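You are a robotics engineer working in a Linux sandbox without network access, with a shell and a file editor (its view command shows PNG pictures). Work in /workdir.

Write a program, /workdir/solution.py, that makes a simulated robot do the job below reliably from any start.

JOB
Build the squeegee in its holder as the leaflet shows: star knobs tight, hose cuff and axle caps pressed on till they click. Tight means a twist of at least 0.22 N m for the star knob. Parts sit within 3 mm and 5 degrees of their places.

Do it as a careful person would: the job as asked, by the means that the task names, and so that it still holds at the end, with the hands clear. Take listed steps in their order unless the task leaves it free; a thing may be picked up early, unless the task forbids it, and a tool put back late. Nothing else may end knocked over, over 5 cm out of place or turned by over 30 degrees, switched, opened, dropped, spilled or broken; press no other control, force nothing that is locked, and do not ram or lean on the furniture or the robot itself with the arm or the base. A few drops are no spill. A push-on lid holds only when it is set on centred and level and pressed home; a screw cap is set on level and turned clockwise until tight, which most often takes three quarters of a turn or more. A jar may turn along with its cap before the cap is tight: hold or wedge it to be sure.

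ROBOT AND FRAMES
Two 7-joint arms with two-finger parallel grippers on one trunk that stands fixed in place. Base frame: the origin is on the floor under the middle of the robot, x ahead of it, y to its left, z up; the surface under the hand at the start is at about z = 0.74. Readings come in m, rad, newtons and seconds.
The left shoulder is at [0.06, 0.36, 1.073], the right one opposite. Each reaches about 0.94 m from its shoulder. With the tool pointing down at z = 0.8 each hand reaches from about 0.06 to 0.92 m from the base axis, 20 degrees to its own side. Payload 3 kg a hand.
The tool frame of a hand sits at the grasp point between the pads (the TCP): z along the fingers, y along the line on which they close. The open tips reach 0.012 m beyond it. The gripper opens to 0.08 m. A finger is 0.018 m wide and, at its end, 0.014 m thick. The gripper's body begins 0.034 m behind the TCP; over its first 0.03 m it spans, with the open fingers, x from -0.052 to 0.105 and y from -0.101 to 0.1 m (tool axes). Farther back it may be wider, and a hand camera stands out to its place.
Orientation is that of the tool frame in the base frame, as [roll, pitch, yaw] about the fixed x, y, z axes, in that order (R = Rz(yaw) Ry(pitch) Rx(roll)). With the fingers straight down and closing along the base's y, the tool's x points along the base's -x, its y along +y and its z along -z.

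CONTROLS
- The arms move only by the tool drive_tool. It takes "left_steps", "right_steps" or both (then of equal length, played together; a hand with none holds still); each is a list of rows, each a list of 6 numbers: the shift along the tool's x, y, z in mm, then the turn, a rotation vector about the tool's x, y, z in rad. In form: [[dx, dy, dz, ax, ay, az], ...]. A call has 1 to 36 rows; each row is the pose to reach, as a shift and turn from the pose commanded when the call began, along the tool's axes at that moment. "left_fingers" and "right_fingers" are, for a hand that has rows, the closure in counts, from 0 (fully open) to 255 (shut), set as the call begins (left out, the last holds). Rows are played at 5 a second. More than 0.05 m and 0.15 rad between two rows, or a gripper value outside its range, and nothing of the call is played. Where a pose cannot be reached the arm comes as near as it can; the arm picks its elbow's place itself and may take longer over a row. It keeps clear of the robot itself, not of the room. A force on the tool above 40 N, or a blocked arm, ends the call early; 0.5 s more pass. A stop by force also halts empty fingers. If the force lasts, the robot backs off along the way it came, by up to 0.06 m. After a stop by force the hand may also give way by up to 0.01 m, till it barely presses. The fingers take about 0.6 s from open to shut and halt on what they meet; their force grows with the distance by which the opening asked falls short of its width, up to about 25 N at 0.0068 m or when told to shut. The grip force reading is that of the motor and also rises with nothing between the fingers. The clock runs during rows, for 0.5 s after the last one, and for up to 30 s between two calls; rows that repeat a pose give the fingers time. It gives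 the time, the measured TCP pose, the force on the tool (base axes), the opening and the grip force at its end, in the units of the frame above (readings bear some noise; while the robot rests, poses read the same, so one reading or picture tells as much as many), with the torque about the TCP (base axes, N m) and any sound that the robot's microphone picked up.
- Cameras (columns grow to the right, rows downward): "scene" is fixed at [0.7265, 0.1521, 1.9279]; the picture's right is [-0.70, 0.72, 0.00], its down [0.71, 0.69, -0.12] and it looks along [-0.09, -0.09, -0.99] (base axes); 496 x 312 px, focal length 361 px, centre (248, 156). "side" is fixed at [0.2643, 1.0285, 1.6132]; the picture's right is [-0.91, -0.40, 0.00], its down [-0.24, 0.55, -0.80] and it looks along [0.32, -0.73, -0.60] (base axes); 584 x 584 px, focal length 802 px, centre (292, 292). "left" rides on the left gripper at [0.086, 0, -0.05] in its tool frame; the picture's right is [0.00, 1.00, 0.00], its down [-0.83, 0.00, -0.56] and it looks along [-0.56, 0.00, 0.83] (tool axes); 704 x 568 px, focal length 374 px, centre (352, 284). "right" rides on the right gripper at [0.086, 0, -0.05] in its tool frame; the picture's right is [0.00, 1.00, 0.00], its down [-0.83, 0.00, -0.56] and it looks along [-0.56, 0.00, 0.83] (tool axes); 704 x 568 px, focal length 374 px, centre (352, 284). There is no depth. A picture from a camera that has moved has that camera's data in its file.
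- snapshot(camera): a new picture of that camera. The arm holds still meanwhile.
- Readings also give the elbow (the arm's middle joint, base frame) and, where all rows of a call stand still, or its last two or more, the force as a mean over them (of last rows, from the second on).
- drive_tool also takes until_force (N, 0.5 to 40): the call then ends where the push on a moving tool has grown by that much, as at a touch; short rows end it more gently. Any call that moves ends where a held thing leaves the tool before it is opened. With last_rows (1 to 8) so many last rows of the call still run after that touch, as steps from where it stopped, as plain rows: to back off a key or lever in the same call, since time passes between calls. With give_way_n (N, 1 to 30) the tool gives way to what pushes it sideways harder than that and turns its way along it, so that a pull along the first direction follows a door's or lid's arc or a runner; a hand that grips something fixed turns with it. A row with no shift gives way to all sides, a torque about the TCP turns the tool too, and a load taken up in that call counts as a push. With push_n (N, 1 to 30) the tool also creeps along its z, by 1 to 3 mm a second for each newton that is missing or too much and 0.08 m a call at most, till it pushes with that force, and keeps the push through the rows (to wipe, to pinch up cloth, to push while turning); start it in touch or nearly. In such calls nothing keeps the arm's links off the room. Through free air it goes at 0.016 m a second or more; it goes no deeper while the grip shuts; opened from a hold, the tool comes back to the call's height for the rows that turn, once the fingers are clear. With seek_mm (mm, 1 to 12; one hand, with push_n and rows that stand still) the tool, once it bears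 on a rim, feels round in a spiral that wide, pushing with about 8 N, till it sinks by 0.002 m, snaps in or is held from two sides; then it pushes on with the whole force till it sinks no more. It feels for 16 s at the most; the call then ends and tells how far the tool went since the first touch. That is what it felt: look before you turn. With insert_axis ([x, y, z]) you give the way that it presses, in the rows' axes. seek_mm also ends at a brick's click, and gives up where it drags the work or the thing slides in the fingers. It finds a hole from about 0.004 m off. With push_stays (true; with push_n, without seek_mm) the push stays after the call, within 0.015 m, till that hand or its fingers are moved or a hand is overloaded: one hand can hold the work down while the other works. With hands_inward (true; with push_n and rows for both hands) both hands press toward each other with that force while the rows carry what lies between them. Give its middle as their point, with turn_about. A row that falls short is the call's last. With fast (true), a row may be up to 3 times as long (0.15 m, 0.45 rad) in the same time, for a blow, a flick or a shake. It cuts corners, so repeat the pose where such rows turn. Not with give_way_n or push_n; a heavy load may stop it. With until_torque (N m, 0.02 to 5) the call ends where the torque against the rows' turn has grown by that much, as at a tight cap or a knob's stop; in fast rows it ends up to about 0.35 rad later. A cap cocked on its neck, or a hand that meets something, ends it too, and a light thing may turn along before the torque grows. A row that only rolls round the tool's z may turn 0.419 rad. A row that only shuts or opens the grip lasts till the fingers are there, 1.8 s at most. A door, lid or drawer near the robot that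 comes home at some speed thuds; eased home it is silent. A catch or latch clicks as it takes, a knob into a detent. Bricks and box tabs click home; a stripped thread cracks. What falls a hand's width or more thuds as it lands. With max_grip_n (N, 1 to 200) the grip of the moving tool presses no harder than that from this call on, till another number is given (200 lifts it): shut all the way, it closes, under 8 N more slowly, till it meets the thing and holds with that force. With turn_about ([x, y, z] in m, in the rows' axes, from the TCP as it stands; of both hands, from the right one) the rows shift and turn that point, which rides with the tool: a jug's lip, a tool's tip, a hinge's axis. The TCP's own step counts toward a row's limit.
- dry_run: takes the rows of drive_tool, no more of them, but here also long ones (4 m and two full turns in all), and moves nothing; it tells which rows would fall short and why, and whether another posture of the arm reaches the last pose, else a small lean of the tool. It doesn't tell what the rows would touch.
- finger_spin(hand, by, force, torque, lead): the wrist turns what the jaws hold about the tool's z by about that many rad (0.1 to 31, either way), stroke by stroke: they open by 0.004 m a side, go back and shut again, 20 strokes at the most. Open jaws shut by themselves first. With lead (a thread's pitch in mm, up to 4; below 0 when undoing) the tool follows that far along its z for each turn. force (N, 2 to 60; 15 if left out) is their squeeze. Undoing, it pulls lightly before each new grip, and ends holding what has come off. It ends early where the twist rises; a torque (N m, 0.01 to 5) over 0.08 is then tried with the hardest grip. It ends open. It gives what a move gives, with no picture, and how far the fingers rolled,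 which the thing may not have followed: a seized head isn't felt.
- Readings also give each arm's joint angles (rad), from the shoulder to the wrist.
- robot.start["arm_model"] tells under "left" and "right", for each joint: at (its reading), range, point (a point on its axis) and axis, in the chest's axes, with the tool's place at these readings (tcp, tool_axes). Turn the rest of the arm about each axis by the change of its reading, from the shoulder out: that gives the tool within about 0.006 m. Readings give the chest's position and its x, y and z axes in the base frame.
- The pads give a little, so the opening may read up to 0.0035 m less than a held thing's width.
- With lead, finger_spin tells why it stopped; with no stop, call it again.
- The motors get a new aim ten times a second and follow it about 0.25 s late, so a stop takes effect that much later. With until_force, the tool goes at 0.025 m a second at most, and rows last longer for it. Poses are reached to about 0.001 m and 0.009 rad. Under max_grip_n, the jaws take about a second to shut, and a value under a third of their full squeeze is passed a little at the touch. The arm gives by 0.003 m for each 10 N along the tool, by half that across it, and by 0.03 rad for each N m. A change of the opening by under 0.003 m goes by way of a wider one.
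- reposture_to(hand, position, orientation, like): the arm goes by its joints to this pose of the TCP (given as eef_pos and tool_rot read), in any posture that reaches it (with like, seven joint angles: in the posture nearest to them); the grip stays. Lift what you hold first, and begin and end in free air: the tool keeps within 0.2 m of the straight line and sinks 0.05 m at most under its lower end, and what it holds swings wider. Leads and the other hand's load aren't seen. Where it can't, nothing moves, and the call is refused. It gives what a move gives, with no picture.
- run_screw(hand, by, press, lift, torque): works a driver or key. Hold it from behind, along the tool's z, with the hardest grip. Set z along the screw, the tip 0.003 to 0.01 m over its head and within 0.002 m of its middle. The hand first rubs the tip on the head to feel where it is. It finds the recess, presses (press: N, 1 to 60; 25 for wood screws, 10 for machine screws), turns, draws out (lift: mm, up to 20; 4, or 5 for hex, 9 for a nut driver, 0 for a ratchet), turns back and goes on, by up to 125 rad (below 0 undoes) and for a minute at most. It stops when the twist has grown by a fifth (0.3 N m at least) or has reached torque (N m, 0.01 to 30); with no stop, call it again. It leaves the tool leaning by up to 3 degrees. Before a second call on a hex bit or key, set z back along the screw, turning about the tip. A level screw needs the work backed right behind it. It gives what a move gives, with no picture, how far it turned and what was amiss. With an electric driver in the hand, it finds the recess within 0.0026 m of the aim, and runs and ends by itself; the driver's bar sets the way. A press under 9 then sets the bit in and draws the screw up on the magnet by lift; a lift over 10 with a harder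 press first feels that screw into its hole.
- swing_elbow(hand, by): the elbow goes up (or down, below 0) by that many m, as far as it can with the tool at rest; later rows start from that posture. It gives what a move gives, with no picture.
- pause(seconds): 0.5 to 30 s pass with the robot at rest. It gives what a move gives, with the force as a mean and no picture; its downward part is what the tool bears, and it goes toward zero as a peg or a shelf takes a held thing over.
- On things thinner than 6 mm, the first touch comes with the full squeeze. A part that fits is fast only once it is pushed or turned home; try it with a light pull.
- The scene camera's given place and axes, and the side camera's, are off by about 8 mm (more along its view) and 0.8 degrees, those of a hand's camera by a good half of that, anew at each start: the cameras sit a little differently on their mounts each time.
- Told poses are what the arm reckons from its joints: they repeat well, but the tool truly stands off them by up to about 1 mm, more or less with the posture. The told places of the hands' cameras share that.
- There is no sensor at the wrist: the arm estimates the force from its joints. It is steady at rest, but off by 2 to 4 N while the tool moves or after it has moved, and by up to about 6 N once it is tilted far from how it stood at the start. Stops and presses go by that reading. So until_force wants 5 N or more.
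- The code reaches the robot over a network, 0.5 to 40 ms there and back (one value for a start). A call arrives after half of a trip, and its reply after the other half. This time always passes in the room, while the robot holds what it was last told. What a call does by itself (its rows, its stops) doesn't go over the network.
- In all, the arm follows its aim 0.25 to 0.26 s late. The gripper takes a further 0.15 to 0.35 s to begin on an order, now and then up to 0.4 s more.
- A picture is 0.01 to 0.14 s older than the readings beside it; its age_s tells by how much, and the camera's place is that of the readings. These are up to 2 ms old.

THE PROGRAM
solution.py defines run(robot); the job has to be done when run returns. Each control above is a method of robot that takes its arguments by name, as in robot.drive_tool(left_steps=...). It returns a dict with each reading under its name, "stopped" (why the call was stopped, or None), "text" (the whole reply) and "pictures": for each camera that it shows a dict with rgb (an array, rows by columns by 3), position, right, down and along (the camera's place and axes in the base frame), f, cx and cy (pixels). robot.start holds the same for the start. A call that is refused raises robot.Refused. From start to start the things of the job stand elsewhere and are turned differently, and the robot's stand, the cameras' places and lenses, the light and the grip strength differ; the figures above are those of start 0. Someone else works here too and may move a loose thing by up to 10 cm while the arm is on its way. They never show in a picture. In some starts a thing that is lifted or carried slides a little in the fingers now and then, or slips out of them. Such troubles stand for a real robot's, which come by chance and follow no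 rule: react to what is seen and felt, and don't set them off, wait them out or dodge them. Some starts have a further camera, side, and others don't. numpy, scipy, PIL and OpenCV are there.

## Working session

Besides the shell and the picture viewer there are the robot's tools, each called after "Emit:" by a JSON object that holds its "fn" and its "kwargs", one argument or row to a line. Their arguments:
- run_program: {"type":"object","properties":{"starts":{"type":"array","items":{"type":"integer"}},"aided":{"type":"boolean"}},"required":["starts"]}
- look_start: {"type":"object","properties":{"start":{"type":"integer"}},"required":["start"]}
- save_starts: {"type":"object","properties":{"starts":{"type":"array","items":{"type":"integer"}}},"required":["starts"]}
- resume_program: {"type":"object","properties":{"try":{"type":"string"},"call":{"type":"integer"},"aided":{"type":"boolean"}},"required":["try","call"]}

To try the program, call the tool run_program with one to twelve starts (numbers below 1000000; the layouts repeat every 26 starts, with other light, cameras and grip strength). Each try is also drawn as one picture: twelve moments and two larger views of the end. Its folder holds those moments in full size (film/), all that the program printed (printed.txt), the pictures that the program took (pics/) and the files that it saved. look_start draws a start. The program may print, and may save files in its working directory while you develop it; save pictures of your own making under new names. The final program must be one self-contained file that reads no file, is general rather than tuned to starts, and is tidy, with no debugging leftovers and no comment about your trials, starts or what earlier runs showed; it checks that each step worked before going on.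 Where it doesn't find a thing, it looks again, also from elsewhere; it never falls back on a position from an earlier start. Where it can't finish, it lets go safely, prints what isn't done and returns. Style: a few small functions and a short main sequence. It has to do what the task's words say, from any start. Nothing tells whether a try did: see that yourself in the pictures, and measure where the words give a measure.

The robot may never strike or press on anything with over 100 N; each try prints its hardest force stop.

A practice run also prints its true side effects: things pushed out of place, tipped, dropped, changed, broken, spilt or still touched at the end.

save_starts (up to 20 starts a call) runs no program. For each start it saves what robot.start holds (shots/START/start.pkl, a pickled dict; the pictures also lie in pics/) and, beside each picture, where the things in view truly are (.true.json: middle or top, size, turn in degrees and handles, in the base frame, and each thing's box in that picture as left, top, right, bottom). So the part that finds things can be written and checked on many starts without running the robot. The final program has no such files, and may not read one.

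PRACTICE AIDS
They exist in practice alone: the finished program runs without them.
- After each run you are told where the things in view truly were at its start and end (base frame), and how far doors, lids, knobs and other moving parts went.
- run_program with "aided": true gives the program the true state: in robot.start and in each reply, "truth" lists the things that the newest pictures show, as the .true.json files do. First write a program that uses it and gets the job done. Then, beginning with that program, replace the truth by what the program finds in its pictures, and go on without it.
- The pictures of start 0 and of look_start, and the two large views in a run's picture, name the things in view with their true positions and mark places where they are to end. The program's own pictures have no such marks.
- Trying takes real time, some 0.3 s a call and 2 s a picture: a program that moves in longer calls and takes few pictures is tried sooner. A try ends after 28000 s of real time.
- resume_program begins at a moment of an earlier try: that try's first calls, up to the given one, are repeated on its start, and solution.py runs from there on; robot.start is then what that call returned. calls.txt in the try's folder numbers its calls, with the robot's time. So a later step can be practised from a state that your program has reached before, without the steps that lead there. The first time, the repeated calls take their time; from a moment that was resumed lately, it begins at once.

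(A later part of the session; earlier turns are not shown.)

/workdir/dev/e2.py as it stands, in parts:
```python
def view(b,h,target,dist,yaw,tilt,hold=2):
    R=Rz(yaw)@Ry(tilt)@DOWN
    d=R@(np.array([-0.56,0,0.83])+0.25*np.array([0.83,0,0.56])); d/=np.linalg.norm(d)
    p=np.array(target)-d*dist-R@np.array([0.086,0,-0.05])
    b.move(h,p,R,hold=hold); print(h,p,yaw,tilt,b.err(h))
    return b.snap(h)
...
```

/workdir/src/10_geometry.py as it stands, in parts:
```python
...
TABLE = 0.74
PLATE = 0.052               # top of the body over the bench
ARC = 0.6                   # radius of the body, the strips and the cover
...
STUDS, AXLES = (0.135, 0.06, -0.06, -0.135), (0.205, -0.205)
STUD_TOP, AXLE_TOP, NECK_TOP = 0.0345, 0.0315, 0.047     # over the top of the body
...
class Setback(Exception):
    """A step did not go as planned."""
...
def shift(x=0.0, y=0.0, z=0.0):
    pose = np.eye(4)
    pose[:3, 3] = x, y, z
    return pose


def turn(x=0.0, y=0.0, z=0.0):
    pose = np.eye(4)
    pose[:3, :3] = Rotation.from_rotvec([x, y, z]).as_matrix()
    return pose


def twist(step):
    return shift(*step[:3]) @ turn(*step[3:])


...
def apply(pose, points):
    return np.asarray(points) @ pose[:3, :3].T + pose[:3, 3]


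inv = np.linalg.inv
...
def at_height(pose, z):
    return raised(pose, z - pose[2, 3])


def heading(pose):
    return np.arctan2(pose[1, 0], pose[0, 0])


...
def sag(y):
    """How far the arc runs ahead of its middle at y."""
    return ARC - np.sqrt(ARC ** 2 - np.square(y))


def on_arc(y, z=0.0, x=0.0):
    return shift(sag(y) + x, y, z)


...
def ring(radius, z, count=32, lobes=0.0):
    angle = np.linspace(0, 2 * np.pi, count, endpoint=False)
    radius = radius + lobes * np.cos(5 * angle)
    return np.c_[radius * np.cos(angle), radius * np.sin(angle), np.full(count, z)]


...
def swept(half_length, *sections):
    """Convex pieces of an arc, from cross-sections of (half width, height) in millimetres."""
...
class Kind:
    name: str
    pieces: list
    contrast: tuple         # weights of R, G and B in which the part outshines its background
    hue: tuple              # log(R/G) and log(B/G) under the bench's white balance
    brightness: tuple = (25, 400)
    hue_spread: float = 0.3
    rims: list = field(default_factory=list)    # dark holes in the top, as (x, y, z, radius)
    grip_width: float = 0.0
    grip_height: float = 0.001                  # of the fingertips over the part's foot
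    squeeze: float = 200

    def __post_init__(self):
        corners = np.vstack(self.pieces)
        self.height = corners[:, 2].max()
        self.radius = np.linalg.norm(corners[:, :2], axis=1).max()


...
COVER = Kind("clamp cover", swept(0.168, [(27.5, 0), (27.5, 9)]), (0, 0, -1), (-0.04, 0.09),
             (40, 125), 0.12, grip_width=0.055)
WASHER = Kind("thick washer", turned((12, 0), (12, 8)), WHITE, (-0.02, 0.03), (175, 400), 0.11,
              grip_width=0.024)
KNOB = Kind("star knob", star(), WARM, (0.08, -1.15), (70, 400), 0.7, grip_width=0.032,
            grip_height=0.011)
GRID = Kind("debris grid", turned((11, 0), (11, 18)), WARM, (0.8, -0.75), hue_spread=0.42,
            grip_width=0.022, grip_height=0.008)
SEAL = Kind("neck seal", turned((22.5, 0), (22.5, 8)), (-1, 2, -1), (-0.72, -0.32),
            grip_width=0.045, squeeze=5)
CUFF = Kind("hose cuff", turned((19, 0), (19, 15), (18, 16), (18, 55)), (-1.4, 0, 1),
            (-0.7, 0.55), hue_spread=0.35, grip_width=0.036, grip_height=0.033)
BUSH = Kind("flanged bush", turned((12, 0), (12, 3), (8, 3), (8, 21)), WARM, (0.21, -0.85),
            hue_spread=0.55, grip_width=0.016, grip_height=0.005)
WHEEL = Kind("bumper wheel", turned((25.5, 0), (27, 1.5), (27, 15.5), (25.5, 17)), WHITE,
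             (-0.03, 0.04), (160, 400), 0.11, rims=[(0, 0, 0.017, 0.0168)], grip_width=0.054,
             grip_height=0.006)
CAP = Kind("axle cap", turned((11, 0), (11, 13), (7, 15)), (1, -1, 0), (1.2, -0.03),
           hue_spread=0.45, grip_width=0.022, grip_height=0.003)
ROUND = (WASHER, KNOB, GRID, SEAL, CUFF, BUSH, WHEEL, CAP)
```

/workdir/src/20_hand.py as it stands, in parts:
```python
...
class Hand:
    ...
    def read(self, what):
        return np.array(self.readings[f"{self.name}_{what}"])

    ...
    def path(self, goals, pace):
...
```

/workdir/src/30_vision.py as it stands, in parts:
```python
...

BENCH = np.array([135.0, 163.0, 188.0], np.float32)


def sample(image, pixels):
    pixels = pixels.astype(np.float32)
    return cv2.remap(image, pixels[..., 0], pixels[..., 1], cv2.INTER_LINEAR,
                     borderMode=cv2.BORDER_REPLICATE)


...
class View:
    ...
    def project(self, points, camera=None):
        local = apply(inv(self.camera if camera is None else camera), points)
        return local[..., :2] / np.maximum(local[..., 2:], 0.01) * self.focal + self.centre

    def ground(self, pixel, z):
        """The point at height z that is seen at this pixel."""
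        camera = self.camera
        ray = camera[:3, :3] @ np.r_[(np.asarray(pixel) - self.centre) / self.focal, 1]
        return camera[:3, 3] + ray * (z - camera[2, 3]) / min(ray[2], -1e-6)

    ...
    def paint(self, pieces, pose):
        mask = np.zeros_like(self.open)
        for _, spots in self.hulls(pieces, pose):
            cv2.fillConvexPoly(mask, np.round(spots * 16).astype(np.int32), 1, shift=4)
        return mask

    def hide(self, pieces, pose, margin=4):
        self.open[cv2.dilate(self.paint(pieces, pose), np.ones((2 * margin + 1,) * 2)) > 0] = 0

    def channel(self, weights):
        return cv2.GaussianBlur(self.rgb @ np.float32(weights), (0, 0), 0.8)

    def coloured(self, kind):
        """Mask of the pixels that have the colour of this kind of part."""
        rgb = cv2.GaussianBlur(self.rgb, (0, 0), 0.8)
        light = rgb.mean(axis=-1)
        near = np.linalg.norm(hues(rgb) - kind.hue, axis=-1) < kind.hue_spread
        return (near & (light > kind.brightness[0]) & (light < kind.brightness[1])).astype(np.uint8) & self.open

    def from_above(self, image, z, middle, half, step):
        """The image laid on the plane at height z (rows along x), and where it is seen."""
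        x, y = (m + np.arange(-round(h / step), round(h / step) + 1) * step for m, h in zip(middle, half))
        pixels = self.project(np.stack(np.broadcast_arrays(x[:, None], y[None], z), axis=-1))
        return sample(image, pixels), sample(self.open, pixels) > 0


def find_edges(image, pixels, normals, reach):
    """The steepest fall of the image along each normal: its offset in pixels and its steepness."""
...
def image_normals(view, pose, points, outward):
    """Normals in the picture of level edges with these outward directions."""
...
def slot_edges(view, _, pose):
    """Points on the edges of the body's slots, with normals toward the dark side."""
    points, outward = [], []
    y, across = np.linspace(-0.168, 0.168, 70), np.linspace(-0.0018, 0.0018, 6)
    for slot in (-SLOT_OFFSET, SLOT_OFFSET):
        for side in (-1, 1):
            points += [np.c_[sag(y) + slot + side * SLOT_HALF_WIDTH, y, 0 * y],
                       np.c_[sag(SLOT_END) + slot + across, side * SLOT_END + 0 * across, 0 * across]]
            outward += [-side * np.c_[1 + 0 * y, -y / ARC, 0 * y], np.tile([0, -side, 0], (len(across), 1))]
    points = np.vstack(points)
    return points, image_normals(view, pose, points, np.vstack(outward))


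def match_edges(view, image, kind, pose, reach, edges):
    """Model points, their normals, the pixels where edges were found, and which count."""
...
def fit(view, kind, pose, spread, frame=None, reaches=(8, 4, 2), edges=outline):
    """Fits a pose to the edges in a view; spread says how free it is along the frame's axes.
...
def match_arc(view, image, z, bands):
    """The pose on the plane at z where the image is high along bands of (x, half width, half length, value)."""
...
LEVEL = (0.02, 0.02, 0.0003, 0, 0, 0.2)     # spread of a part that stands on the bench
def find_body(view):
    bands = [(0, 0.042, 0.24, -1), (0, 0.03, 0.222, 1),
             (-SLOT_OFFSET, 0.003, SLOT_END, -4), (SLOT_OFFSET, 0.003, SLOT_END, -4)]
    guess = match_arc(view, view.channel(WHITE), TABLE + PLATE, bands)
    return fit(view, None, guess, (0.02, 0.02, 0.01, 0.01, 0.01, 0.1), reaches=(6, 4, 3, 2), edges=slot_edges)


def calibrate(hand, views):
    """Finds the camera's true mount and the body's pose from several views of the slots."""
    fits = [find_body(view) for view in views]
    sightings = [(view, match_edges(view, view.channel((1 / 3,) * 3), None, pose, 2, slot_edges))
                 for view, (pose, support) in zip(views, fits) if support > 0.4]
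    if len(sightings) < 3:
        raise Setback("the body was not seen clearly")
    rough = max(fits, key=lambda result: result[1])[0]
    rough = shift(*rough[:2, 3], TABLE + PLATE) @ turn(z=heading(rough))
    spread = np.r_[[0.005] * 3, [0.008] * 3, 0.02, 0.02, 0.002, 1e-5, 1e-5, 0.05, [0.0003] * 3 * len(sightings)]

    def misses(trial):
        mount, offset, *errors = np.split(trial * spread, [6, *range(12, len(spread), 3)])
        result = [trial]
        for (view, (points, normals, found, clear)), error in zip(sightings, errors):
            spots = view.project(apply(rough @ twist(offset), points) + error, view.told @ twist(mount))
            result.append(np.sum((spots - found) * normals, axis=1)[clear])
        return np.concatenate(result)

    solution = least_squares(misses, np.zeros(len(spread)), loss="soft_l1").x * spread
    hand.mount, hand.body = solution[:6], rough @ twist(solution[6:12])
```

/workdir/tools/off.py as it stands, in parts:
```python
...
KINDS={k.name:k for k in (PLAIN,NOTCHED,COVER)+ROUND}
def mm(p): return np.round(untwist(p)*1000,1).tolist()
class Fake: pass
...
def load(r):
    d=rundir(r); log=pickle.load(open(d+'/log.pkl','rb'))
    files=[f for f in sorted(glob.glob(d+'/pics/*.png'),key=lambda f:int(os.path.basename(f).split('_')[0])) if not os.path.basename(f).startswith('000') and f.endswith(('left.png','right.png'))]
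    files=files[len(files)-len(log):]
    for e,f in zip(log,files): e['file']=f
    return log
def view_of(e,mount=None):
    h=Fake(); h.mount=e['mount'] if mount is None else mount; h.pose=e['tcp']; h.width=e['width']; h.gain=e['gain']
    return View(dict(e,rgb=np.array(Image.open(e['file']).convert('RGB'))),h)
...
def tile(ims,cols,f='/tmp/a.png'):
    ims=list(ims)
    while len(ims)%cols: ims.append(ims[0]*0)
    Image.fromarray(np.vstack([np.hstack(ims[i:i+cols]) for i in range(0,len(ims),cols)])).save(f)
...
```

View /tmp/a.png

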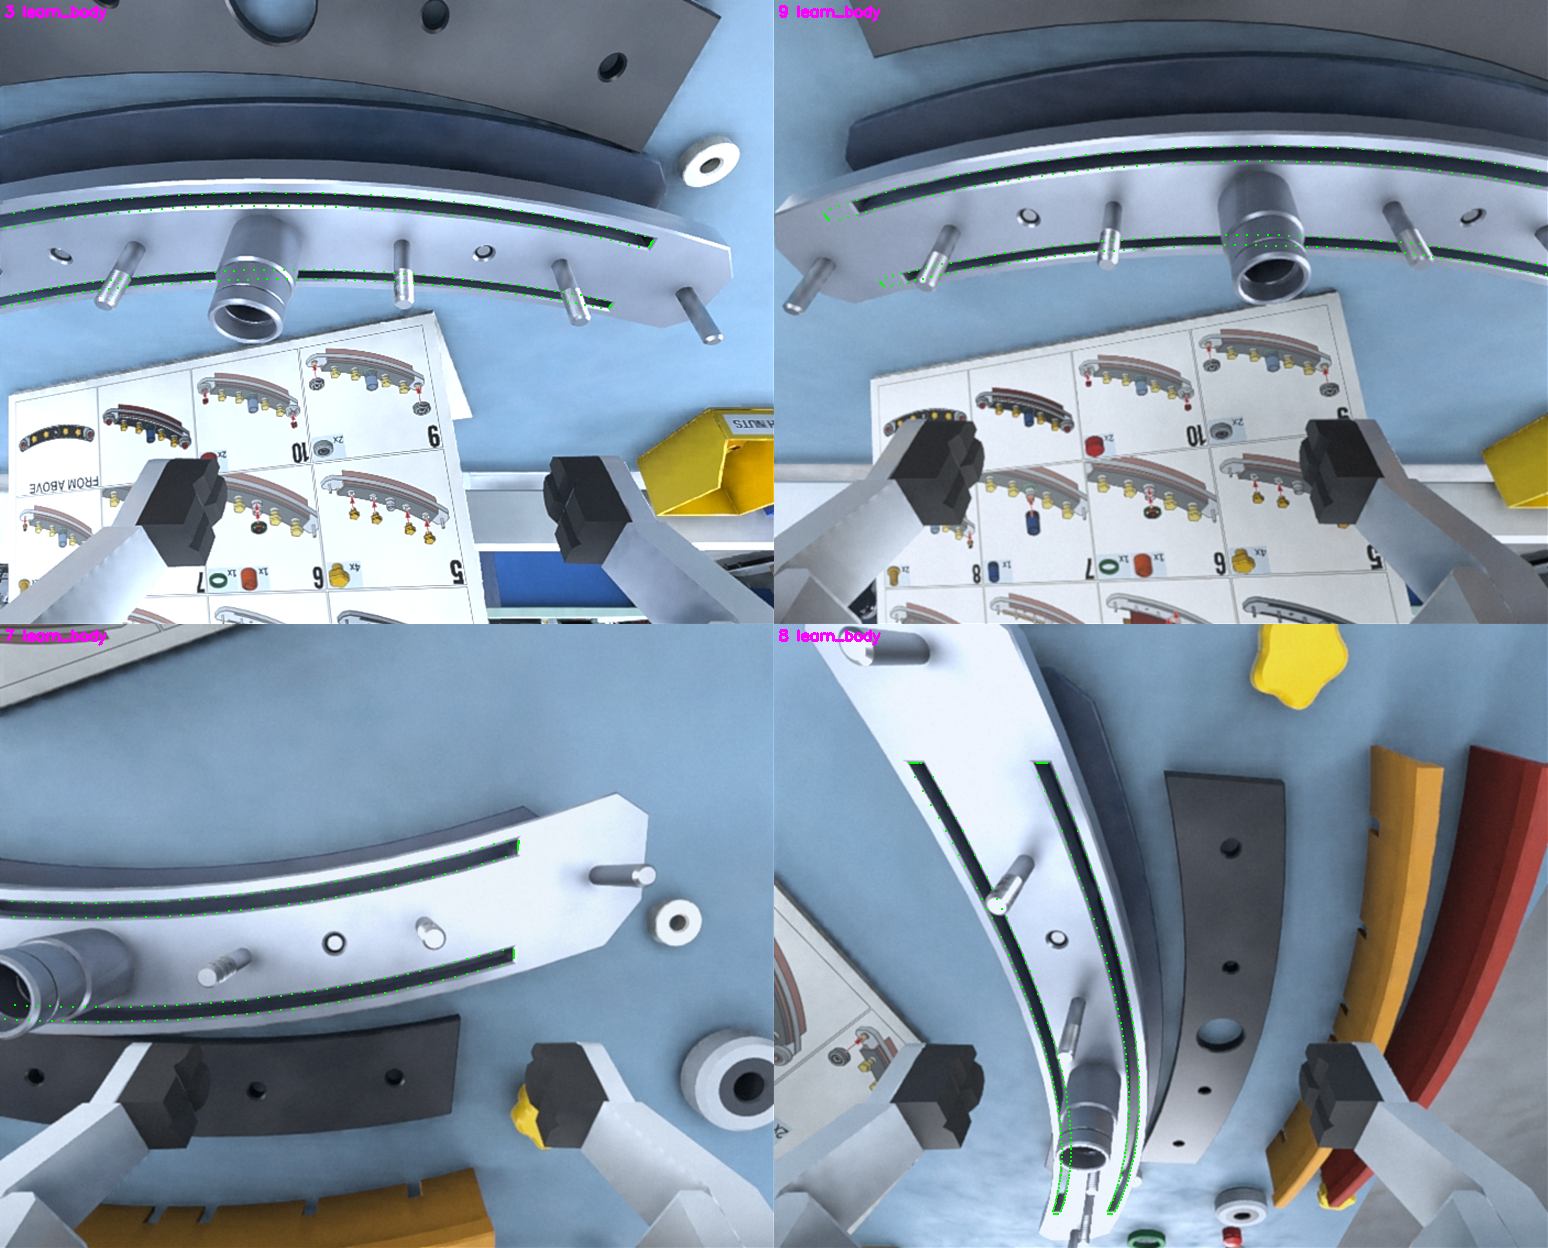

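```bash
cd /workdir && python3 - <<'E'
import re
s=open('src/10_geometry.py').read()
s=s.replace('''ROUND = (WASHER, KNOB, GRID, SEAL, CUFF, BUSH, WHEEL, CAP)
''','''ROUND = (WASHER, KNOB, GRID, SEAL, CUFF, BUSH, WHEEL, CAP)

PINS, PIN_RADIUS = (0.1, -0.1), 0.0035
POSTS = [(0, 0.015, NECK_TOP), *((y, 0.004, STUD_TOP) for y in STUDS), *((y, 0.004, AXLE_TOP) for y in AXLES)]
POST_PIECES = [apply(on_arc(y), np.vstack([ring(radius, 0), ring(radius, top)])) for y, radius, top in POSTS]
BODY_PIECES = swept(0.224, [(31, -12), (31, 0)]) + swept(0.18, [(31, -52), (31, 0)]) + POST_PIECES


@dataclass(eq=False)
class Part:
    kind: Kind
    pose: np.ndarray
    score: float = 0.0
''')
open('src/10_geometry.py','w').write(s)
s=open('src/30_vision.py').read()
s=s.replace('''    points = np.vstack(points)
    return points, image_normals(view, pose, points, np.vstack(outward))
''','''    points = np.vstack(points + [apply(on_arc(y), ring(PIN_RADIUS, 0, 20)) for y in PINS])
    outward = np.vstack(outward + [-ring(1, 0, 20) for _ in PINS])
    behind = sample(view.paint(POST_PIECES, pose) * 255, view.project(apply(pose, points))[None])[0] > 0
    return points[~behind], image_normals(view, pose, points[~behind], outward[~behind])
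''').replace("Points on the edges of the body's slots, with","Points on the edges of the body's slots and pin holes, with")
s=s.replace('''    return fit(view, None, guess, (0.02, 0.02, 0.01, 0.01, 0.01, 0.1), reaches=(6, 4, 3, 2), edges=slot_edges)
''','''    guesses = [guess @ shift(ARC) @ turn(z=slide / ARC) @ shift(-ARC) for slide in np.arange(-0.03, 0.031, 0.005)]
    fits = [fit(view, None, pose, (0.02, 0.02, 0.01, 0.01, 0.01, 0.1), reaches=(6, 4, 3, 2), edges=slot_edges)
            for pose in guesses]
    return max(fits, key=lambda result: result[1])
''')
open('src/30_vision.py','w').write(s)
E
cat > /tmp/c.py <<'E'
import sys; sys.path.insert(0,'/workdir/tools')
from off import *
import time
# measure pin radius and slot widths
for r in ('runs/007_start0','runs/007_start13'):
    log=load(r)
    for base in (0,6):
        views=[view_of(log[base+i]) for i in range(4)]
        h=Fake(); t=time.time(); calibrate(h,views); print(r,base,np.round(h.mount*1000,1),mm(h.body),round(time.time()-t,1))
        for v in views:
            p,sup=find_body(v); im=v.channel((1/3,)*3)
            pts,n,f,c=match_edges(v,im,None,p,3,slot_edges)
            g=np.array([apply(inv(p),v.ground(q,apply(p,pt)[2])) for q,pt in zip(f,pts)])
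            pin=c&(abs(pts[:,0]-sag(pts[:,1]))<.01)
            rad=np.hypot(g[pin,0]-sag(.1),abs(g[pin,1])-.1)
            side=c&~pin&(abs(pts[:,1])<.17); o=g[side,0]-sag(g[side,1]); k=pts[side,0]-sag(pts[side,1])
            print('  sup %.2f'%sup,'pin r %.2f'%(np.median(rad)*1000),[round(np.median(o[abs(k-x)<.001])*1000,2) for x in (-.0252,-.0188,.0188,.0252)],'end',np.round(np.median(abs(g[c&(abs(pts[:,1])>.172),1]))*1000,1))
E
python3 /tmp/c.py
```

```text
runs/007_start0 0 [-1.1  1.9  0.4 -5.9  8.1 -6.2] [804.5, -50.1, 790.7, 0.0, -0.0, 1.0] 1.9
  sup 0.70 pin r 3.58 [np.float64(-25.32), np.float64(-18.72), np.float64(18.68), np.float64(25.38)] end 172.7
  sup 0.63 pin r 2.74 [np.float64(-25.14), np.float64(-18.9), np.float64(18.74), np.float64(25.23)] end 172.7
  sup 0.76 pin r 3.66 [np.float64(-25.02), np.float64(-19.09), np.float64(19.13), np.float64(25.01)] end 172.7
  sup 0.68 pin r 3.70 [np.float64(-24.94), np.float64(-19.06), np.float64(19.54), np.float64(25.09)] end 172.9
runs/007_start0 6 [ 6.3  5.  -0.7 -2.7 -9.4  6.8] [804.6, -50.0, 793.3, -0.0, -0.0, -11.1] 2.0
  sup 0.72 pin r 3.41 [np.float64(-25.61), np.float64(-18.39), np.float64(18.42), np.float64(25.61)] end 172.7
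  sup 0.67 pin r 3.51 [np.float64(-25.2), np.float64(-18.78), np.float64(18.32), np.float64(25.46)] end nan
  sup 0.75 pin r 4.07 [np.float64(-25.47), np.float64(-18.09), np.float64(18.65), np.float64(25.95)] end 172.7
  sup 0.83 pin r 3.73 [np.float64(-25.15), np.float64(-18.89), np.float64(19.15), np.float64(25.06)] end 172.7
runs/007_start13 0 [ 1.8 -3.2 -1.9 -3.3 -3.4  8.1] [854.9, 0.4, 790.8, 0.0, -0.0, -4.6] 2.0
  sup 0.65 pin r 3.60 [np.float64(-25.22), np.float64(-18.48), np.float64(18.64), np.float64(25.44)] end 172.8
  sup 0.68 pin r 2.79 [np.float64(-25.18), np.float64(-18.8), np.float64(18.51), np.float64(25.27)] end 172.7
  sup 0.76 pin r 3.22 [np.float64(-25.02), np.float64(-18.91), np.float64(19.06), np.float64(24.97)] end 172.7
  sup 0.81 pin r 3.70 [np.float64(-25.04), np.float64(-19.12), np.float64(19.32), np.float64(24.95)] end 172.8
runs/007_start13 6 [ 3.8  7.8 -1.8  5.9  5.2  7.5] [855.9, 1.7, 793.6, 0.0, 0.0, -6.0] 1.9
  sup 0.74 pin r 3.79 [np.float64(-25.22), np.float64(-18.72), np.float64(18.78), np.float64(25.22)] end 172.7
  sup 0.62 pin r 3.51 [np.float64(-25.13), np.float64(-18.91), np.float64(18.61), np.float64(25.26)] end 172.7
  sup 0.61 pin r 3.34 [np.float64(-25.24), np.float64(-18.53), np.float64(18.72), np.float64(25.2)] end nan
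  sup 0.66 pin r 3.95 [np.float64(-25.03), np.float64(-19.06), np.float64(19.45), np.float64(24.91)] end 172.7
numpy/_core/fromnumeric.py:3860: RuntimeWarning: Mean of empty slice.
  return _methods._mean(a, axis=axis, dtype=dtype,
numpy/_core/_methods.py:144: RuntimeWarning: invalid value encountered in scalar divide
  ret = ret.dtype.type(ret / rcount)
```

```bash
cd /workdir && cat > /tmp/c.py <<'E'
import sys; sys.path.insert(0,'/workdir/tools')
from off import *
log=load('runs/007_start0')
REF={'right':np.array([4.44,4.04,.56,-3.1,-2.5,.1])/1000,'left':np.array([-1.12,1.99,-.07,-3.6,9.0,-3.4])/1000}
ims=[]
for i in (1,7):
    e=log[i]; v=view_of(e,REF[e['cam']])
    for side in (-1,1):
        c=v.project(apply(v.tcp,[0,side*.046,.002])); z=5
        M=np.array([[z,0,330-z*c[0]],[0,z,330-z*c[1]]])
        im=cv2.warpAffine(np.clip(255*(v.rgb/255)**.6,0,255).astype(np.uint8),M,(660,660),flags=cv2.INTER_CUBIC)
        for x in (-.009,.009):
            for y in (0,.0135):
                for zz in (-.006,.012):
                    q=v.project(apply(v.tcp,[x,side*(e['width']/2+y),zz]))@M[:,:2].T+M[:,2]
                    cv2.circle(im,tuple(np.round(q).astype(int)),3,(255,0,0) if x>0 else (0,255,0),-1)
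        ims.append(im)
tile(ims,2)
E
python3 /tmp/c.py
```

```text
(no output)
```

View /tmp/a.png

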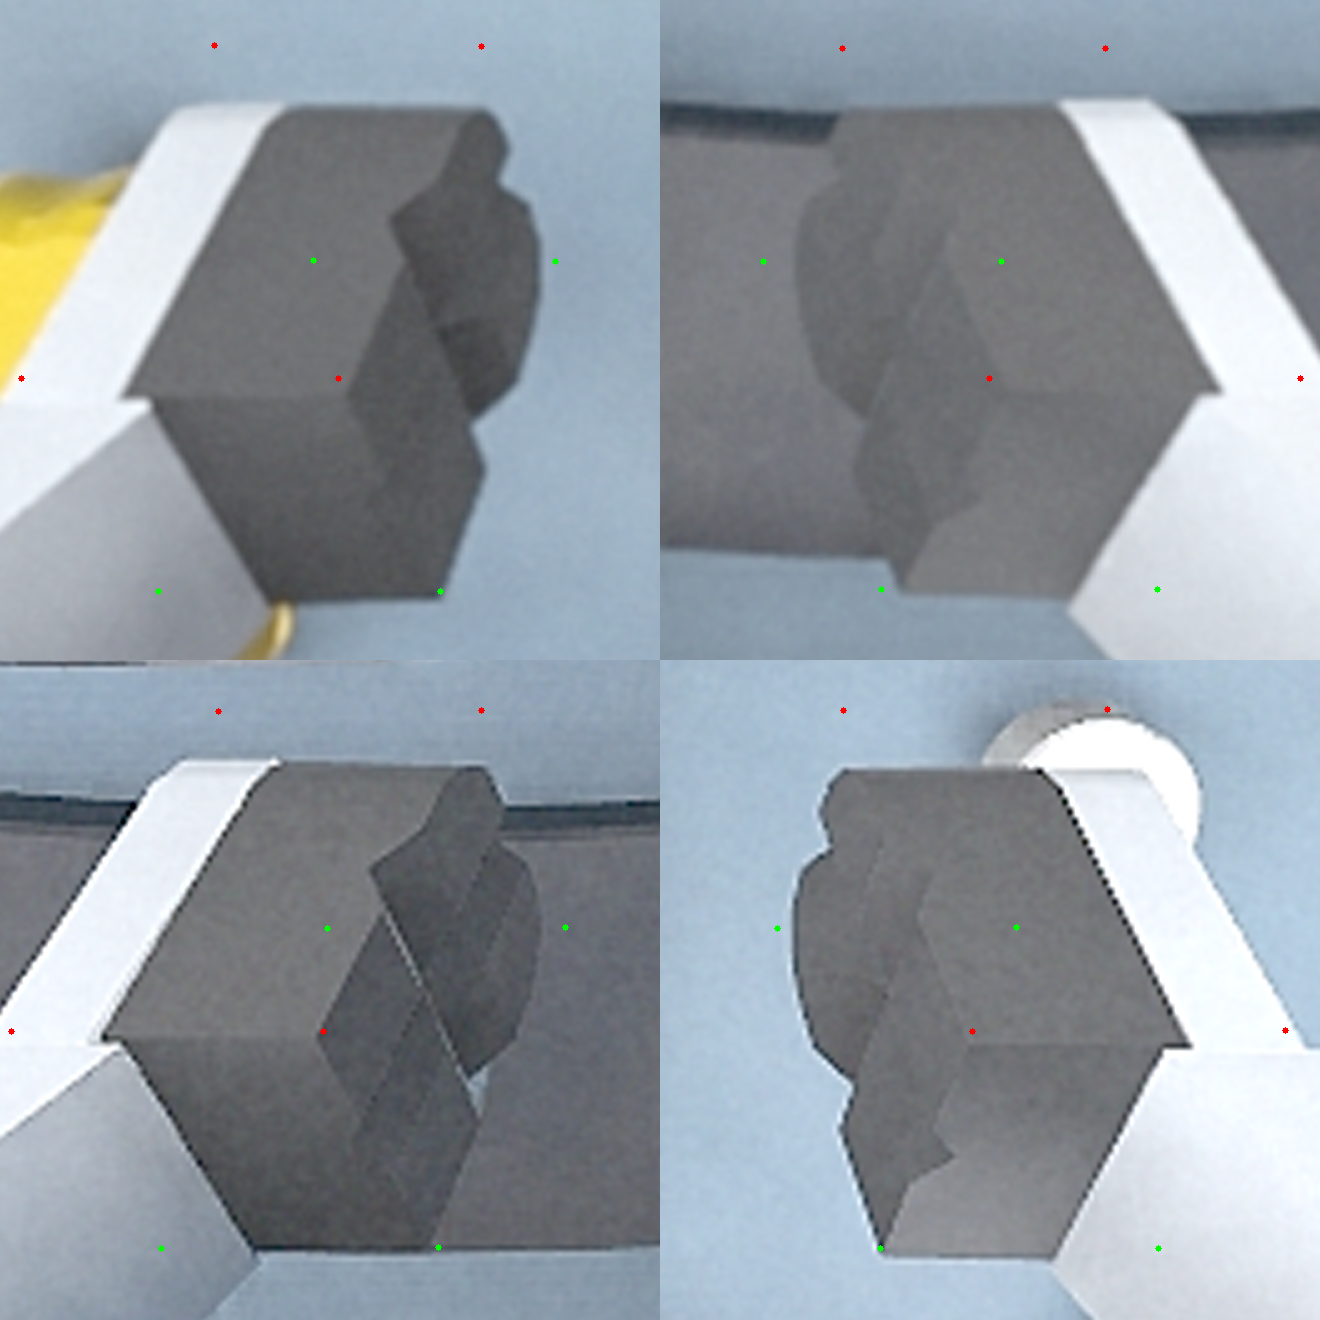

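```bash
cd /workdir && python3 - <<'E'
s=open('src/30_vision.py').read()
i=s.index('def calibrate(hand, views)')
s=s[:i]+'''def pad_edges(views, width):
    """Points on the outline of both finger pads (tool frame), their normals, and where they are seen."""
    image = -np.mean([view.channel((1 / 3,) * 3) for view in views], axis=0)
    shifts = np.stack(np.meshgrid(np.arange(-45, 46), np.arange(-45, 46)), axis=-1).reshape(-1, 1, 2)
    results = []
    for side in (-1, 1):
        points = np.vstack([np.linspace(a, b, 8) for a, b, _ in PAD_EDGES]) / 1000
        points = (points + [0, width / 2, 0]) * [1, side, 1]
        normals = np.repeat([normal for _, _, normal in PAD_EDGES], 8, axis=0) * [side, 1]
        trials = views[0].project(apply(views[0].tcp, points)) + shifts
        falls = sample(image, trials - 1.5 * normals) - sample(image, trials + 1.5 * normals)
        pixels = trials[np.argmax(np.minimum(falls, 30).sum(axis=1))]
        offsets, steepness = find_edges(image, pixels, normals, 2)
        results.append((points, normals, pixels + offsets[:, None] * normals, steepness > 4))
    return [np.concatenate(pair) for pair in zip(*results)]


def calibrate(hand, views):
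    """Finds the camera's true mount and the body's pose from the slots and the finger pads."""
    fits = [find_body(view) for view in views]
    sightings = [(view, match_edges(view, view.channel((1 / 3,) * 3), None, pose, 2, slot_edges))
                 for view, (pose, support) in zip(views, fits) if support > 0.4]
    if len(sightings) < 3:
        raise Setback("the body was not seen clearly")
    pads = pad_edges(views, hand.width)
    rough = max(fits, key=lambda result: result[1])[0]
    rough = shift(*rough[:2, 3], TABLE + PLATE) @ turn(z=heading(rough))
    spread = np.r_[[0.005] * 3, [0.008] * 3, 0.02, 0.02, 0.001, 1e-5, 1e-5, 0.05,
                   ([0.0004] * 3 + [0.001] * 3) * len(sightings)]

    def gaps(view, mount, pose, edges):
        points, normals, found, clear = edges
        spots = view.project(apply(pose, points), view.told @ twist(mount))
        return np.sum((spots - found) * normals, axis=1)[clear]

    def misses(trial):
        mount, offset, *errors = (trial * spread).reshape(-1, 6)
        slots = [0.4 * gaps(view, mount, rough @ twist(offset) @ twist(error), edges)
                 for (view, edges), error in zip(sightings, errors)]
        return np.concatenate([trial, gaps(views[0], mount, views[0].tcp, pads), *slots])

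    solution = least_squares(misses, np.zeros(len(spread)), loss="soft_l1").x * spread
    hand.mount, hand.body = solution[:6], rough @ twist(solution[6:12])
'''
s=s.replace('''BENCH = np.array([135.0, 163.0, 188.0], np.float32)
''','''BENCH = np.array([135.0, 163.0, 188.0], np.float32)
# Edges of a finger pad's outline: both ends (mm from the pad's face) and the normal in the picture.
PAD_EDGES = [((7.5, 1, 10), (7.5, 7, 10), (0, -1)),
             ((-8.75, 1, -6.3), (-8.75, 7, -6.3), (0, 1)),
             ((-8.75, 0, -5.5), (-8.75, 0, 0), (-0.94, 0.33)),
             ((-8.6, 0, 8.2), (-6, 0, 11.2), (-1, 0))]
''')
open('src/30_vision.py','w').write(s)
E
cat > /tmp/c.py <<'E'
import sys; sys.path.insert(0,'/workdir/tools')
from off import *
import time
REF={'right':np.array([4.44,4.04,.56,-3.1,-2.5,.1])/1000,'left':np.array([-1.12,1.99,-.07,-3.6,9.0,-3.4])/1000}
ims=[]
for r in ('runs/007_start0','runs/007_start13'):
    log=load(r)
    for base in (0,6):
        views=[view_of(log[base+i]) for i in range(4)]
        h=Fake(); h.width=log[base]['width']; t=time.time(); calibrate(h,views); print(r,base,np.round(h.mount*1000,1),mm(h.body),round(time.time()-t,1))
        pts,n,f,c=pad_edges(views,h.width); v=views[0]
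        for m in [h.mount]+([REF[log[base]['cam']]] if '0' == r[-1] else []):
            res=np.sum((f-v.project(apply(v.tcp,pts),v.told@twist(m)))*n,axis=1).reshape(2,4,8)
            print('   ',np.round(res[:,:,:4].mean(-1).ravel(),1),np.round(res[:,:,4:].mean(-1).ravel(),1))
        mean=np.mean([v.rgb for v in views],axis=0)
        for k in (0,1):
            cc=f[k*32:k*32+32].mean(0); z=4; M=np.array([[z,0,200-z*cc[0]],[0,z,250-z*cc[1]]])
            im=cv2.warpAffine(np.clip(mean,0,255).astype(np.uint8),M,(400,500),flags=cv2.INTER_CUBIC)
            for q in f@M[:,:2].T+M[:,2]: cv2.circle(im,tuple(np.round(q).astype(int)),2,(255,0,0),-1)
            ims.append(im)
tile(ims,4)
E
python3 /tmp/c.py
```

```text
runs/007_start0 0 [-2.1  1.8  0.5 -6.  11.6 -6.6] [804.5, -50.0, 790.9, 0.0, -0.0, 2.4] 1.9
    [-1.  -0.2 -0.1  0.2 -0.6 -1.2 -0.1  0. ] [-0.9  0.2  0.  -0.2 -0.3 -0.7 -0.  -0.1]
    [-1.   0.4  1.6  1.7 -1.5  0.  -2.7 -2.7] [-0.9  0.8  1.7  1.3 -1.2  0.5 -2.5 -2.9]
runs/007_start0 6 [ 4.7  3.8  0.3 -3.1 -2.9 -0. ] [804.3, -50.4, 791.7, -0.0, -0.0, -2.1] 1.8
    [-0.6 -0.5 -0.2  0.  -0.5 -0.2 -0.2  0.2] [-0.2 -0.4 -0.1 -0.3 -0.3 -0.1 -0.  -0.4]
    [-1.2 -0.1 -0.4 -0.3 -1.2  0.3  1.2  1.2] [-0.9  0.  -0.3 -0.6 -1.   0.5  1.3  0.7]
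runs/007_start13 0 [ 1.3 -2.4 -1.8 -1.1 -1.4  6.7] [854.9, 0.2, 791.1, 0.0, 0.0, -2.5] 1.8
    [-0.3 -0.4 -0.3 -0.3 -0.7 -0.3 -0.1  0.1] [ 0.   0.  -0.1 -0.3 -0.4 -0.1  0.  -0.3]
runs/007_start13 6 [ 5.3  6.9 -0.8  4.4  1.4  4. ] [855.9, 1.5, 792.5, 0.0, 0.0, -3.6] 1.8
    [-0.8 -0.8 -0.2  0.1 -0.7 -0.6 -0.3  0.1] [-0.4 -0.4 -0.2 -0.5 -0.6 -0.  -0.2 -0.5]
```

View /tmp/a.png

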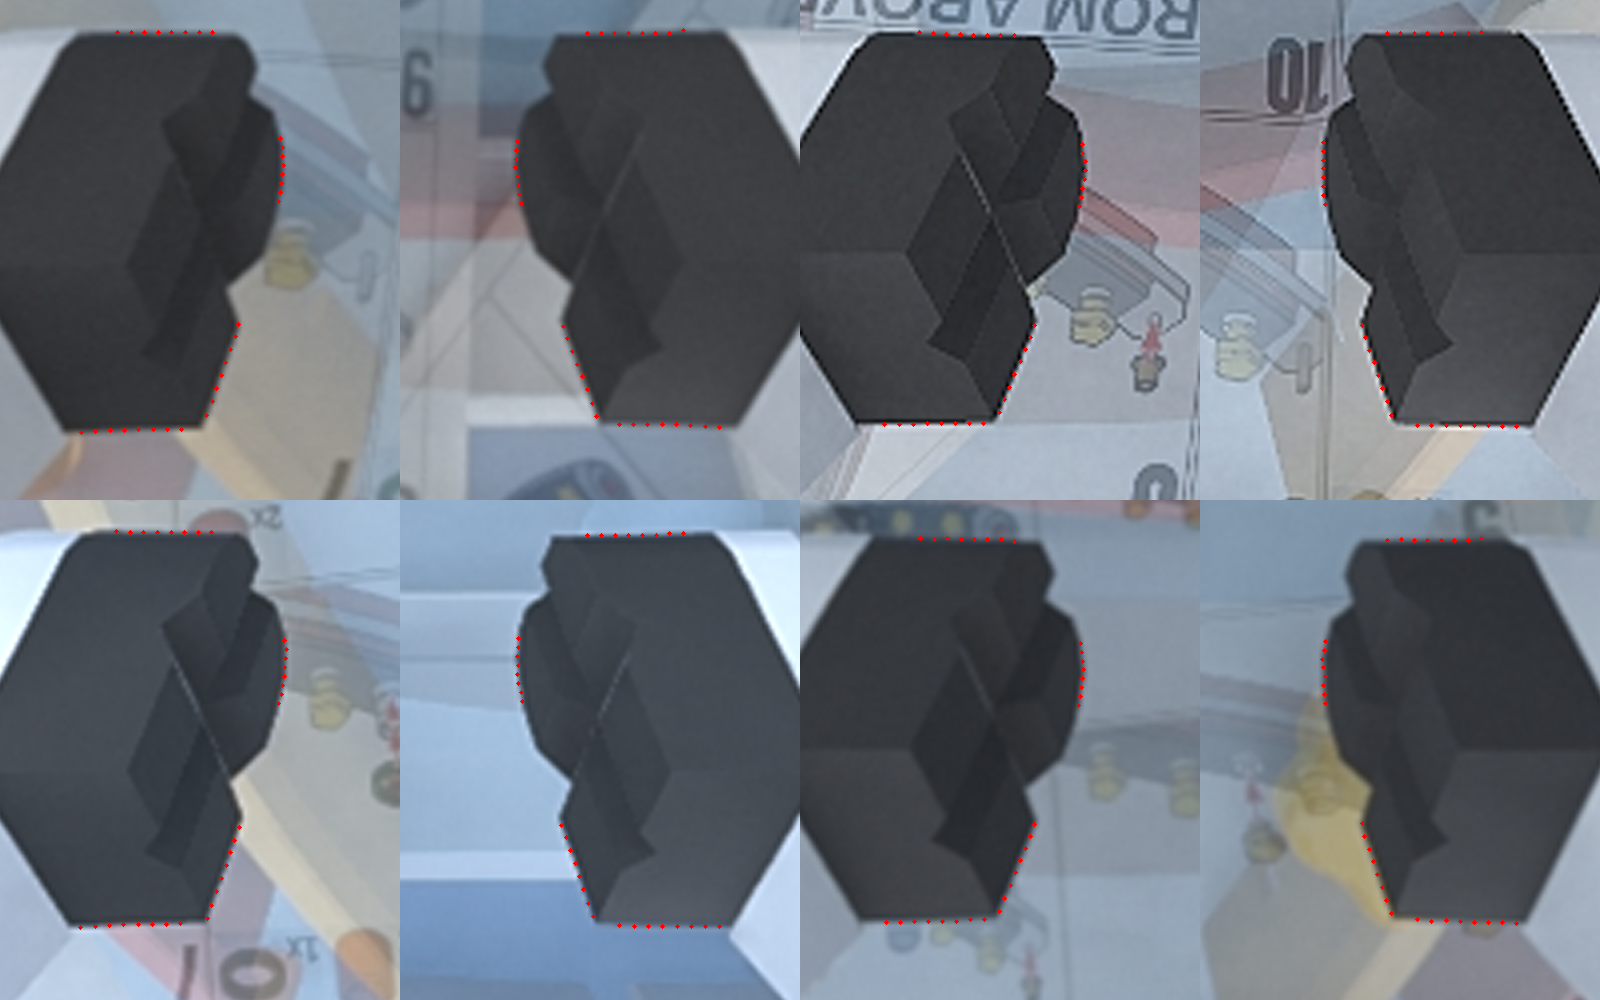

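```bash
cd /workdir && sed -i 's/PAD_EDGES = \[((7.5, 1, 10), (7.5, 7, 10), (0, -1)),/PAD_EDGES = [((7.3, 1, 9.8), (7.3, 7, 9.8), (0, -1)),/' src/30_vision.py && cat >> src/30_vision.py <<'E'


def measure(view, kind, guess, spread=LEVEL, frame=None):
    """Fits a part near the guess, and scores it from 0 to 1 by its edges and its colour."""
    colour, best = view.coloured(kind), Part(kind, guess)
    for angle in (0, 0.42, -0.42) if kind is KNOB else (0,):
        try:
            pose, support = fit(view, kind, guess @ turn(z=angle), spread, frame)
        except Setback:
            continue
        shape = view.paint(kind.pieces, pose)
        near, far = (cv2.dilate(shape, np.ones((size, size))) for size in (7, 17))
        fill, spill = (np.sum(colour & area) / max(np.sum(view.open & area), 30) for area in (shape, far - near))
        score = support * min(fill / kind.fill, 1) * max(1 - 2 * spill, 0)
        if score > best.score:
            best = Part(kind, pose, score)
    return best


def spot(view, kind):
    """The parts of this kind that stand on the bench in this view."""
    colour = view.coloured(kind).astype(np.float32)
    if kind not in ROUND:
        width = kind.grip_width / 2
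        guesses = [at_height(match_arc(view, colour, TABLE + 0.9 * kind.height,
                                       [(0, width + 0.01, 0.19, -1), (0, width, 0.17, 1)]), TABLE)]
    else:
        step, middle, half = 0.002, np.array([0.77, 0.0]), np.array([0.26, 0.76])
        plan, _ = view.from_above(colour, TABLE + 0.7 * kind.height, middle, half, step)
        size = round(kind.radius / step / 0.9) | 1
        scores = cv2.GaussianBlur(plan, (0, 0), 0.7 * size) - cv2.GaussianBlur(plan, (0, 0), 1.6 * size)
        peaks = np.argwhere((scores > 0.07) & (scores == cv2.dilate(scores, np.ones((2 * size + 1,) * 2))))
        guesses = [shift(*(middle - half + peak * step), TABLE) for peak in peaks]
    parts = [measure(view, kind, guess) for guess in guesses]
    return [part for part in parts if part.score > 0.45]
E
python3 - <<'E'
s=open('/workdir/src/10_geometry.py').read()
s=s.replace("    hue_spread: float = 0.3\n","    hue_spread: float = 0.3\n    fill: float = 0.7       # share of its outline that has this colour, at the least\n")
s=s.replace("(40, 125), 0.12, grip_width=0.055)","(40, 125), 0.12, grip_width=0.055)")
open('/workdir/src/10_geometry.py','w').write(s)
E
cat shots/0/pics/000_left.true.json | head -c 1500; echo; cat > /tmp/c.py <<'E'
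import sys; sys.path.insert(0,'/workdir/tools')
from off import *
import time
for r in ('runs/007_start0','runs/007_start13'):
    log=load(r)
    for i in (4,5,10,11):
        v=view_of(log[i]); v.hide(BODY_PIECES,log[i]['body']); t=time.time()
        out=[]
        for k in KINDS.values():
            for p in spot(v,k):
                sh=v.paint(k.pieces,p.pose)&v.open
                out.append('%s %s %.2f f%.2f'%(k.name.split()[-1],np.round(p.pose[:2,3]*1000).astype(int),p.score,(v.coloured(k)&sh).sum()/sh.sum()))
        print(i,round(time.time()-t,1),'; '.join(out))
E
python3 /tmp/c.py
```

```text
{"time_s": 0.0, "things": [{"name": "notched rubber strip", "centre": [0.657, -0.05, 0.764], "size": [0.34, 0.034, 0.049], "yaw": -90.0, "tilt": 0, "foot_top_z": [0.74, 0.789], "box": [0, 188, 206, 239]}, {"name": "plain rubber strip", "centre": [0.597, -0.077, 0.764], "size": [0.34, 0.034, 0.049], "yaw": -86.0, "tilt": 0, "foot_top_z": [0.74, 0.789], "box": [0, 121, 161, 161]}, {"name": "clamp cover", "centre": [0.72, -0.05, 0.744], "size": [0.336, 0.08, 0.009], "yaw": -90.0, "tilt": 0, "foot_top_z": [0.74, 0.749], "box": [0, 222, 220, 289]}, {"name": "thick washer", "centre": [0.884, 0.318, 0.744], "size": [0.024, 0.024, 0.008], "yaw": 49.0, "tilt": 0, "foot_top_z": [0.74, 0.748], "box": [377, 354, 395, 370]}, {"name": "thick washer", "centre": [0.691, 0.377, 0.744], "size": [0.024, 0.024, 0.008], "yaw": 38.0, "tilt": 0, "foot_top_z": [0.74, 0.748], "box": [440, 222, 464, 245]}, {"name": "thick washer", "centre": [0.739, -0.286, 0.744], "size": [0.024, 0.024, 0.008], "yaw": 111.0, "tilt": 0, "foot_top_z": [0.74, 0.748]}, {"name": "thick washer", "centre": [0.674, -0.349, 0.744], "size": [0.024, 0.024, 0.008], "yaw": 84.0, "tilt": 0, "foot_top_z": [0.74, 0.748]}, {"name":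 "flanged bush", "centre": [0.67, 0.206, 0.75], "size": [0.024, 0.024, 0.021], "yaw": 164.0, "tilt": 0, "foot_top_z": [0.74, 0.761], "box": [278, 203, 301, 229]}, {"name": "bumper wheel", "centre": [0.689, 0.285, 0.748], "size": [0.054, 0.054, 0.017], "yaw": 15.0, "tilt": 0, "foot_top_z": [0.74, 0.757], "box
4 2.3 cover [708 -10] 0.67 f0.82; washer [689 377] 0.59 f0.68; washer [882 317] 0.69 f0.71; knob [719 206] 0.63 f0.89; knob [887 221] 0.73 f0.86; bush [669 206] 0.76 f0.76
5 2.1 washer [689 376] 0.71 f0.78; washer [882 317] 0.71 f0.74; knob [719 207] 0.52 f0.85; knob [887 222] 0.52 f0.86; bush [669 207] 0.50 f0.69
10 2.4 cover [709 -88] 0.78 f0.83; washer [ 672 -349] 0.76 f0.70; washer [ 737 -287] 0.88 f0.79; knob [ 660 -474] 0.53 f0.83; knob [ 763 -351] 0.75 f0.87; bush [ 688 -400] 0.76 f0.74; cap [ 644 -306] 0.57 f0.66
11 2.3 washer [ 673 -349] 0.46 f0.64; washer [ 738 -287] 0.63 f0.64; knob [ 661 -473] 0.61 f0.86; knob [ 764 -351] 0.59 f0.85; bush [ 689 -400] 0.81 f0.75; wheel [ 716 -593] 0.54 f0.52; cap [ 645 -306] 0.59 f0.61
4 2.6 cover [780  58] 0.57 f0.77; washer [728 394] 0.65 f0.66; washer [847 213] 0.71 f0.75; knob [652 217] 0.52 f0.87; knob [730 452] 0.56 f0.80; bush [828 448] 0.60 f0.70; wheel [735 265] 0.58 f0.52; cap [737 343] 0.55 f0.55
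5 2.3 washer [726 394] 0.94 f0.79; washer [846 214] 0.89 f0.79; knob [729 451] 0.69 f0.90; seal [833 361] 0.49 f0.51; cap [735 343] 0.68 f0.66
10 2.4 washer [ 830 -414] 0.83 f0.77; washer [ 868 -271] 0.65 f0.73; bush [ 698 -413] 0.47 f0.67; wheel [ 781 -312] 0.45 f0.57; cap [ 648 -312] 0.56 f0.57
11 2.2 washer [ 829 -412] 0.88 f0.79; washer [ 866 -269] 0.69 f0.67; knob [ 765 -202] 0.52 f0.79; knob [ 866 -359] 0.64 f0.84; bush [ 697 -413] 0.65 f0.72; wheel [ 779 -311] 0.52 f0.52; cap [ 647 -312] 0.60 f0.58
```

```bash
cd /workdir && python3 tools/off.py runs/007_start0 2 1.0 4 5 10 11; python3 -c "
import json
for t in json.load(open('shots/0/pics/000_left.true.json'))['things']: print(t['name'],t['centre'],t['size'])"
```

```text
notched rubber strip [0.657, -0.05, 0.764] [0.34, 0.034, 0.049]
plain rubber strip [0.597, -0.077, 0.764] [0.34, 0.034, 0.049]
clamp cover [0.72, -0.05, 0.744] [0.336, 0.08, 0.009]
thick washer [0.884, 0.318, 0.744] [0.024, 0.024, 0.008]
thick washer [0.691, 0.377, 0.744] [0.024, 0.024, 0.008]
thick washer [0.739, -0.286, 0.744] [0.024, 0.024, 0.008]
thick washer [0.674, -0.349, 0.744] [0.024, 0.024, 0.008]
flanged bush [0.67, 0.206, 0.75] [0.024, 0.024, 0.021]
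bumper wheel [0.689, 0.285, 0.748] [0.054, 0.054, 0.017]
flanged bush [0.69, -0.4, 0.75] [0.024, 0.024, 0.021]
bumper wheel [0.717, -0.593, 0.748] [0.054, 0.054, 0.017]
neck seal [0.623, 0.431, 0.744] [0.045, 0.045, 0.008]
debris grid [0.785, -0.259, 0.749] [0.022, 0.022, 0.018]
star knob [0.721, 0.207, 0.753] [0.035, 0.035, 0.026]
star knob [0.889, 0.221, 0.753] [0.035, 0.035, 0.026]
star knob [0.765, -0.351, 0.753] [0.035, 0.035, 0.026]
```

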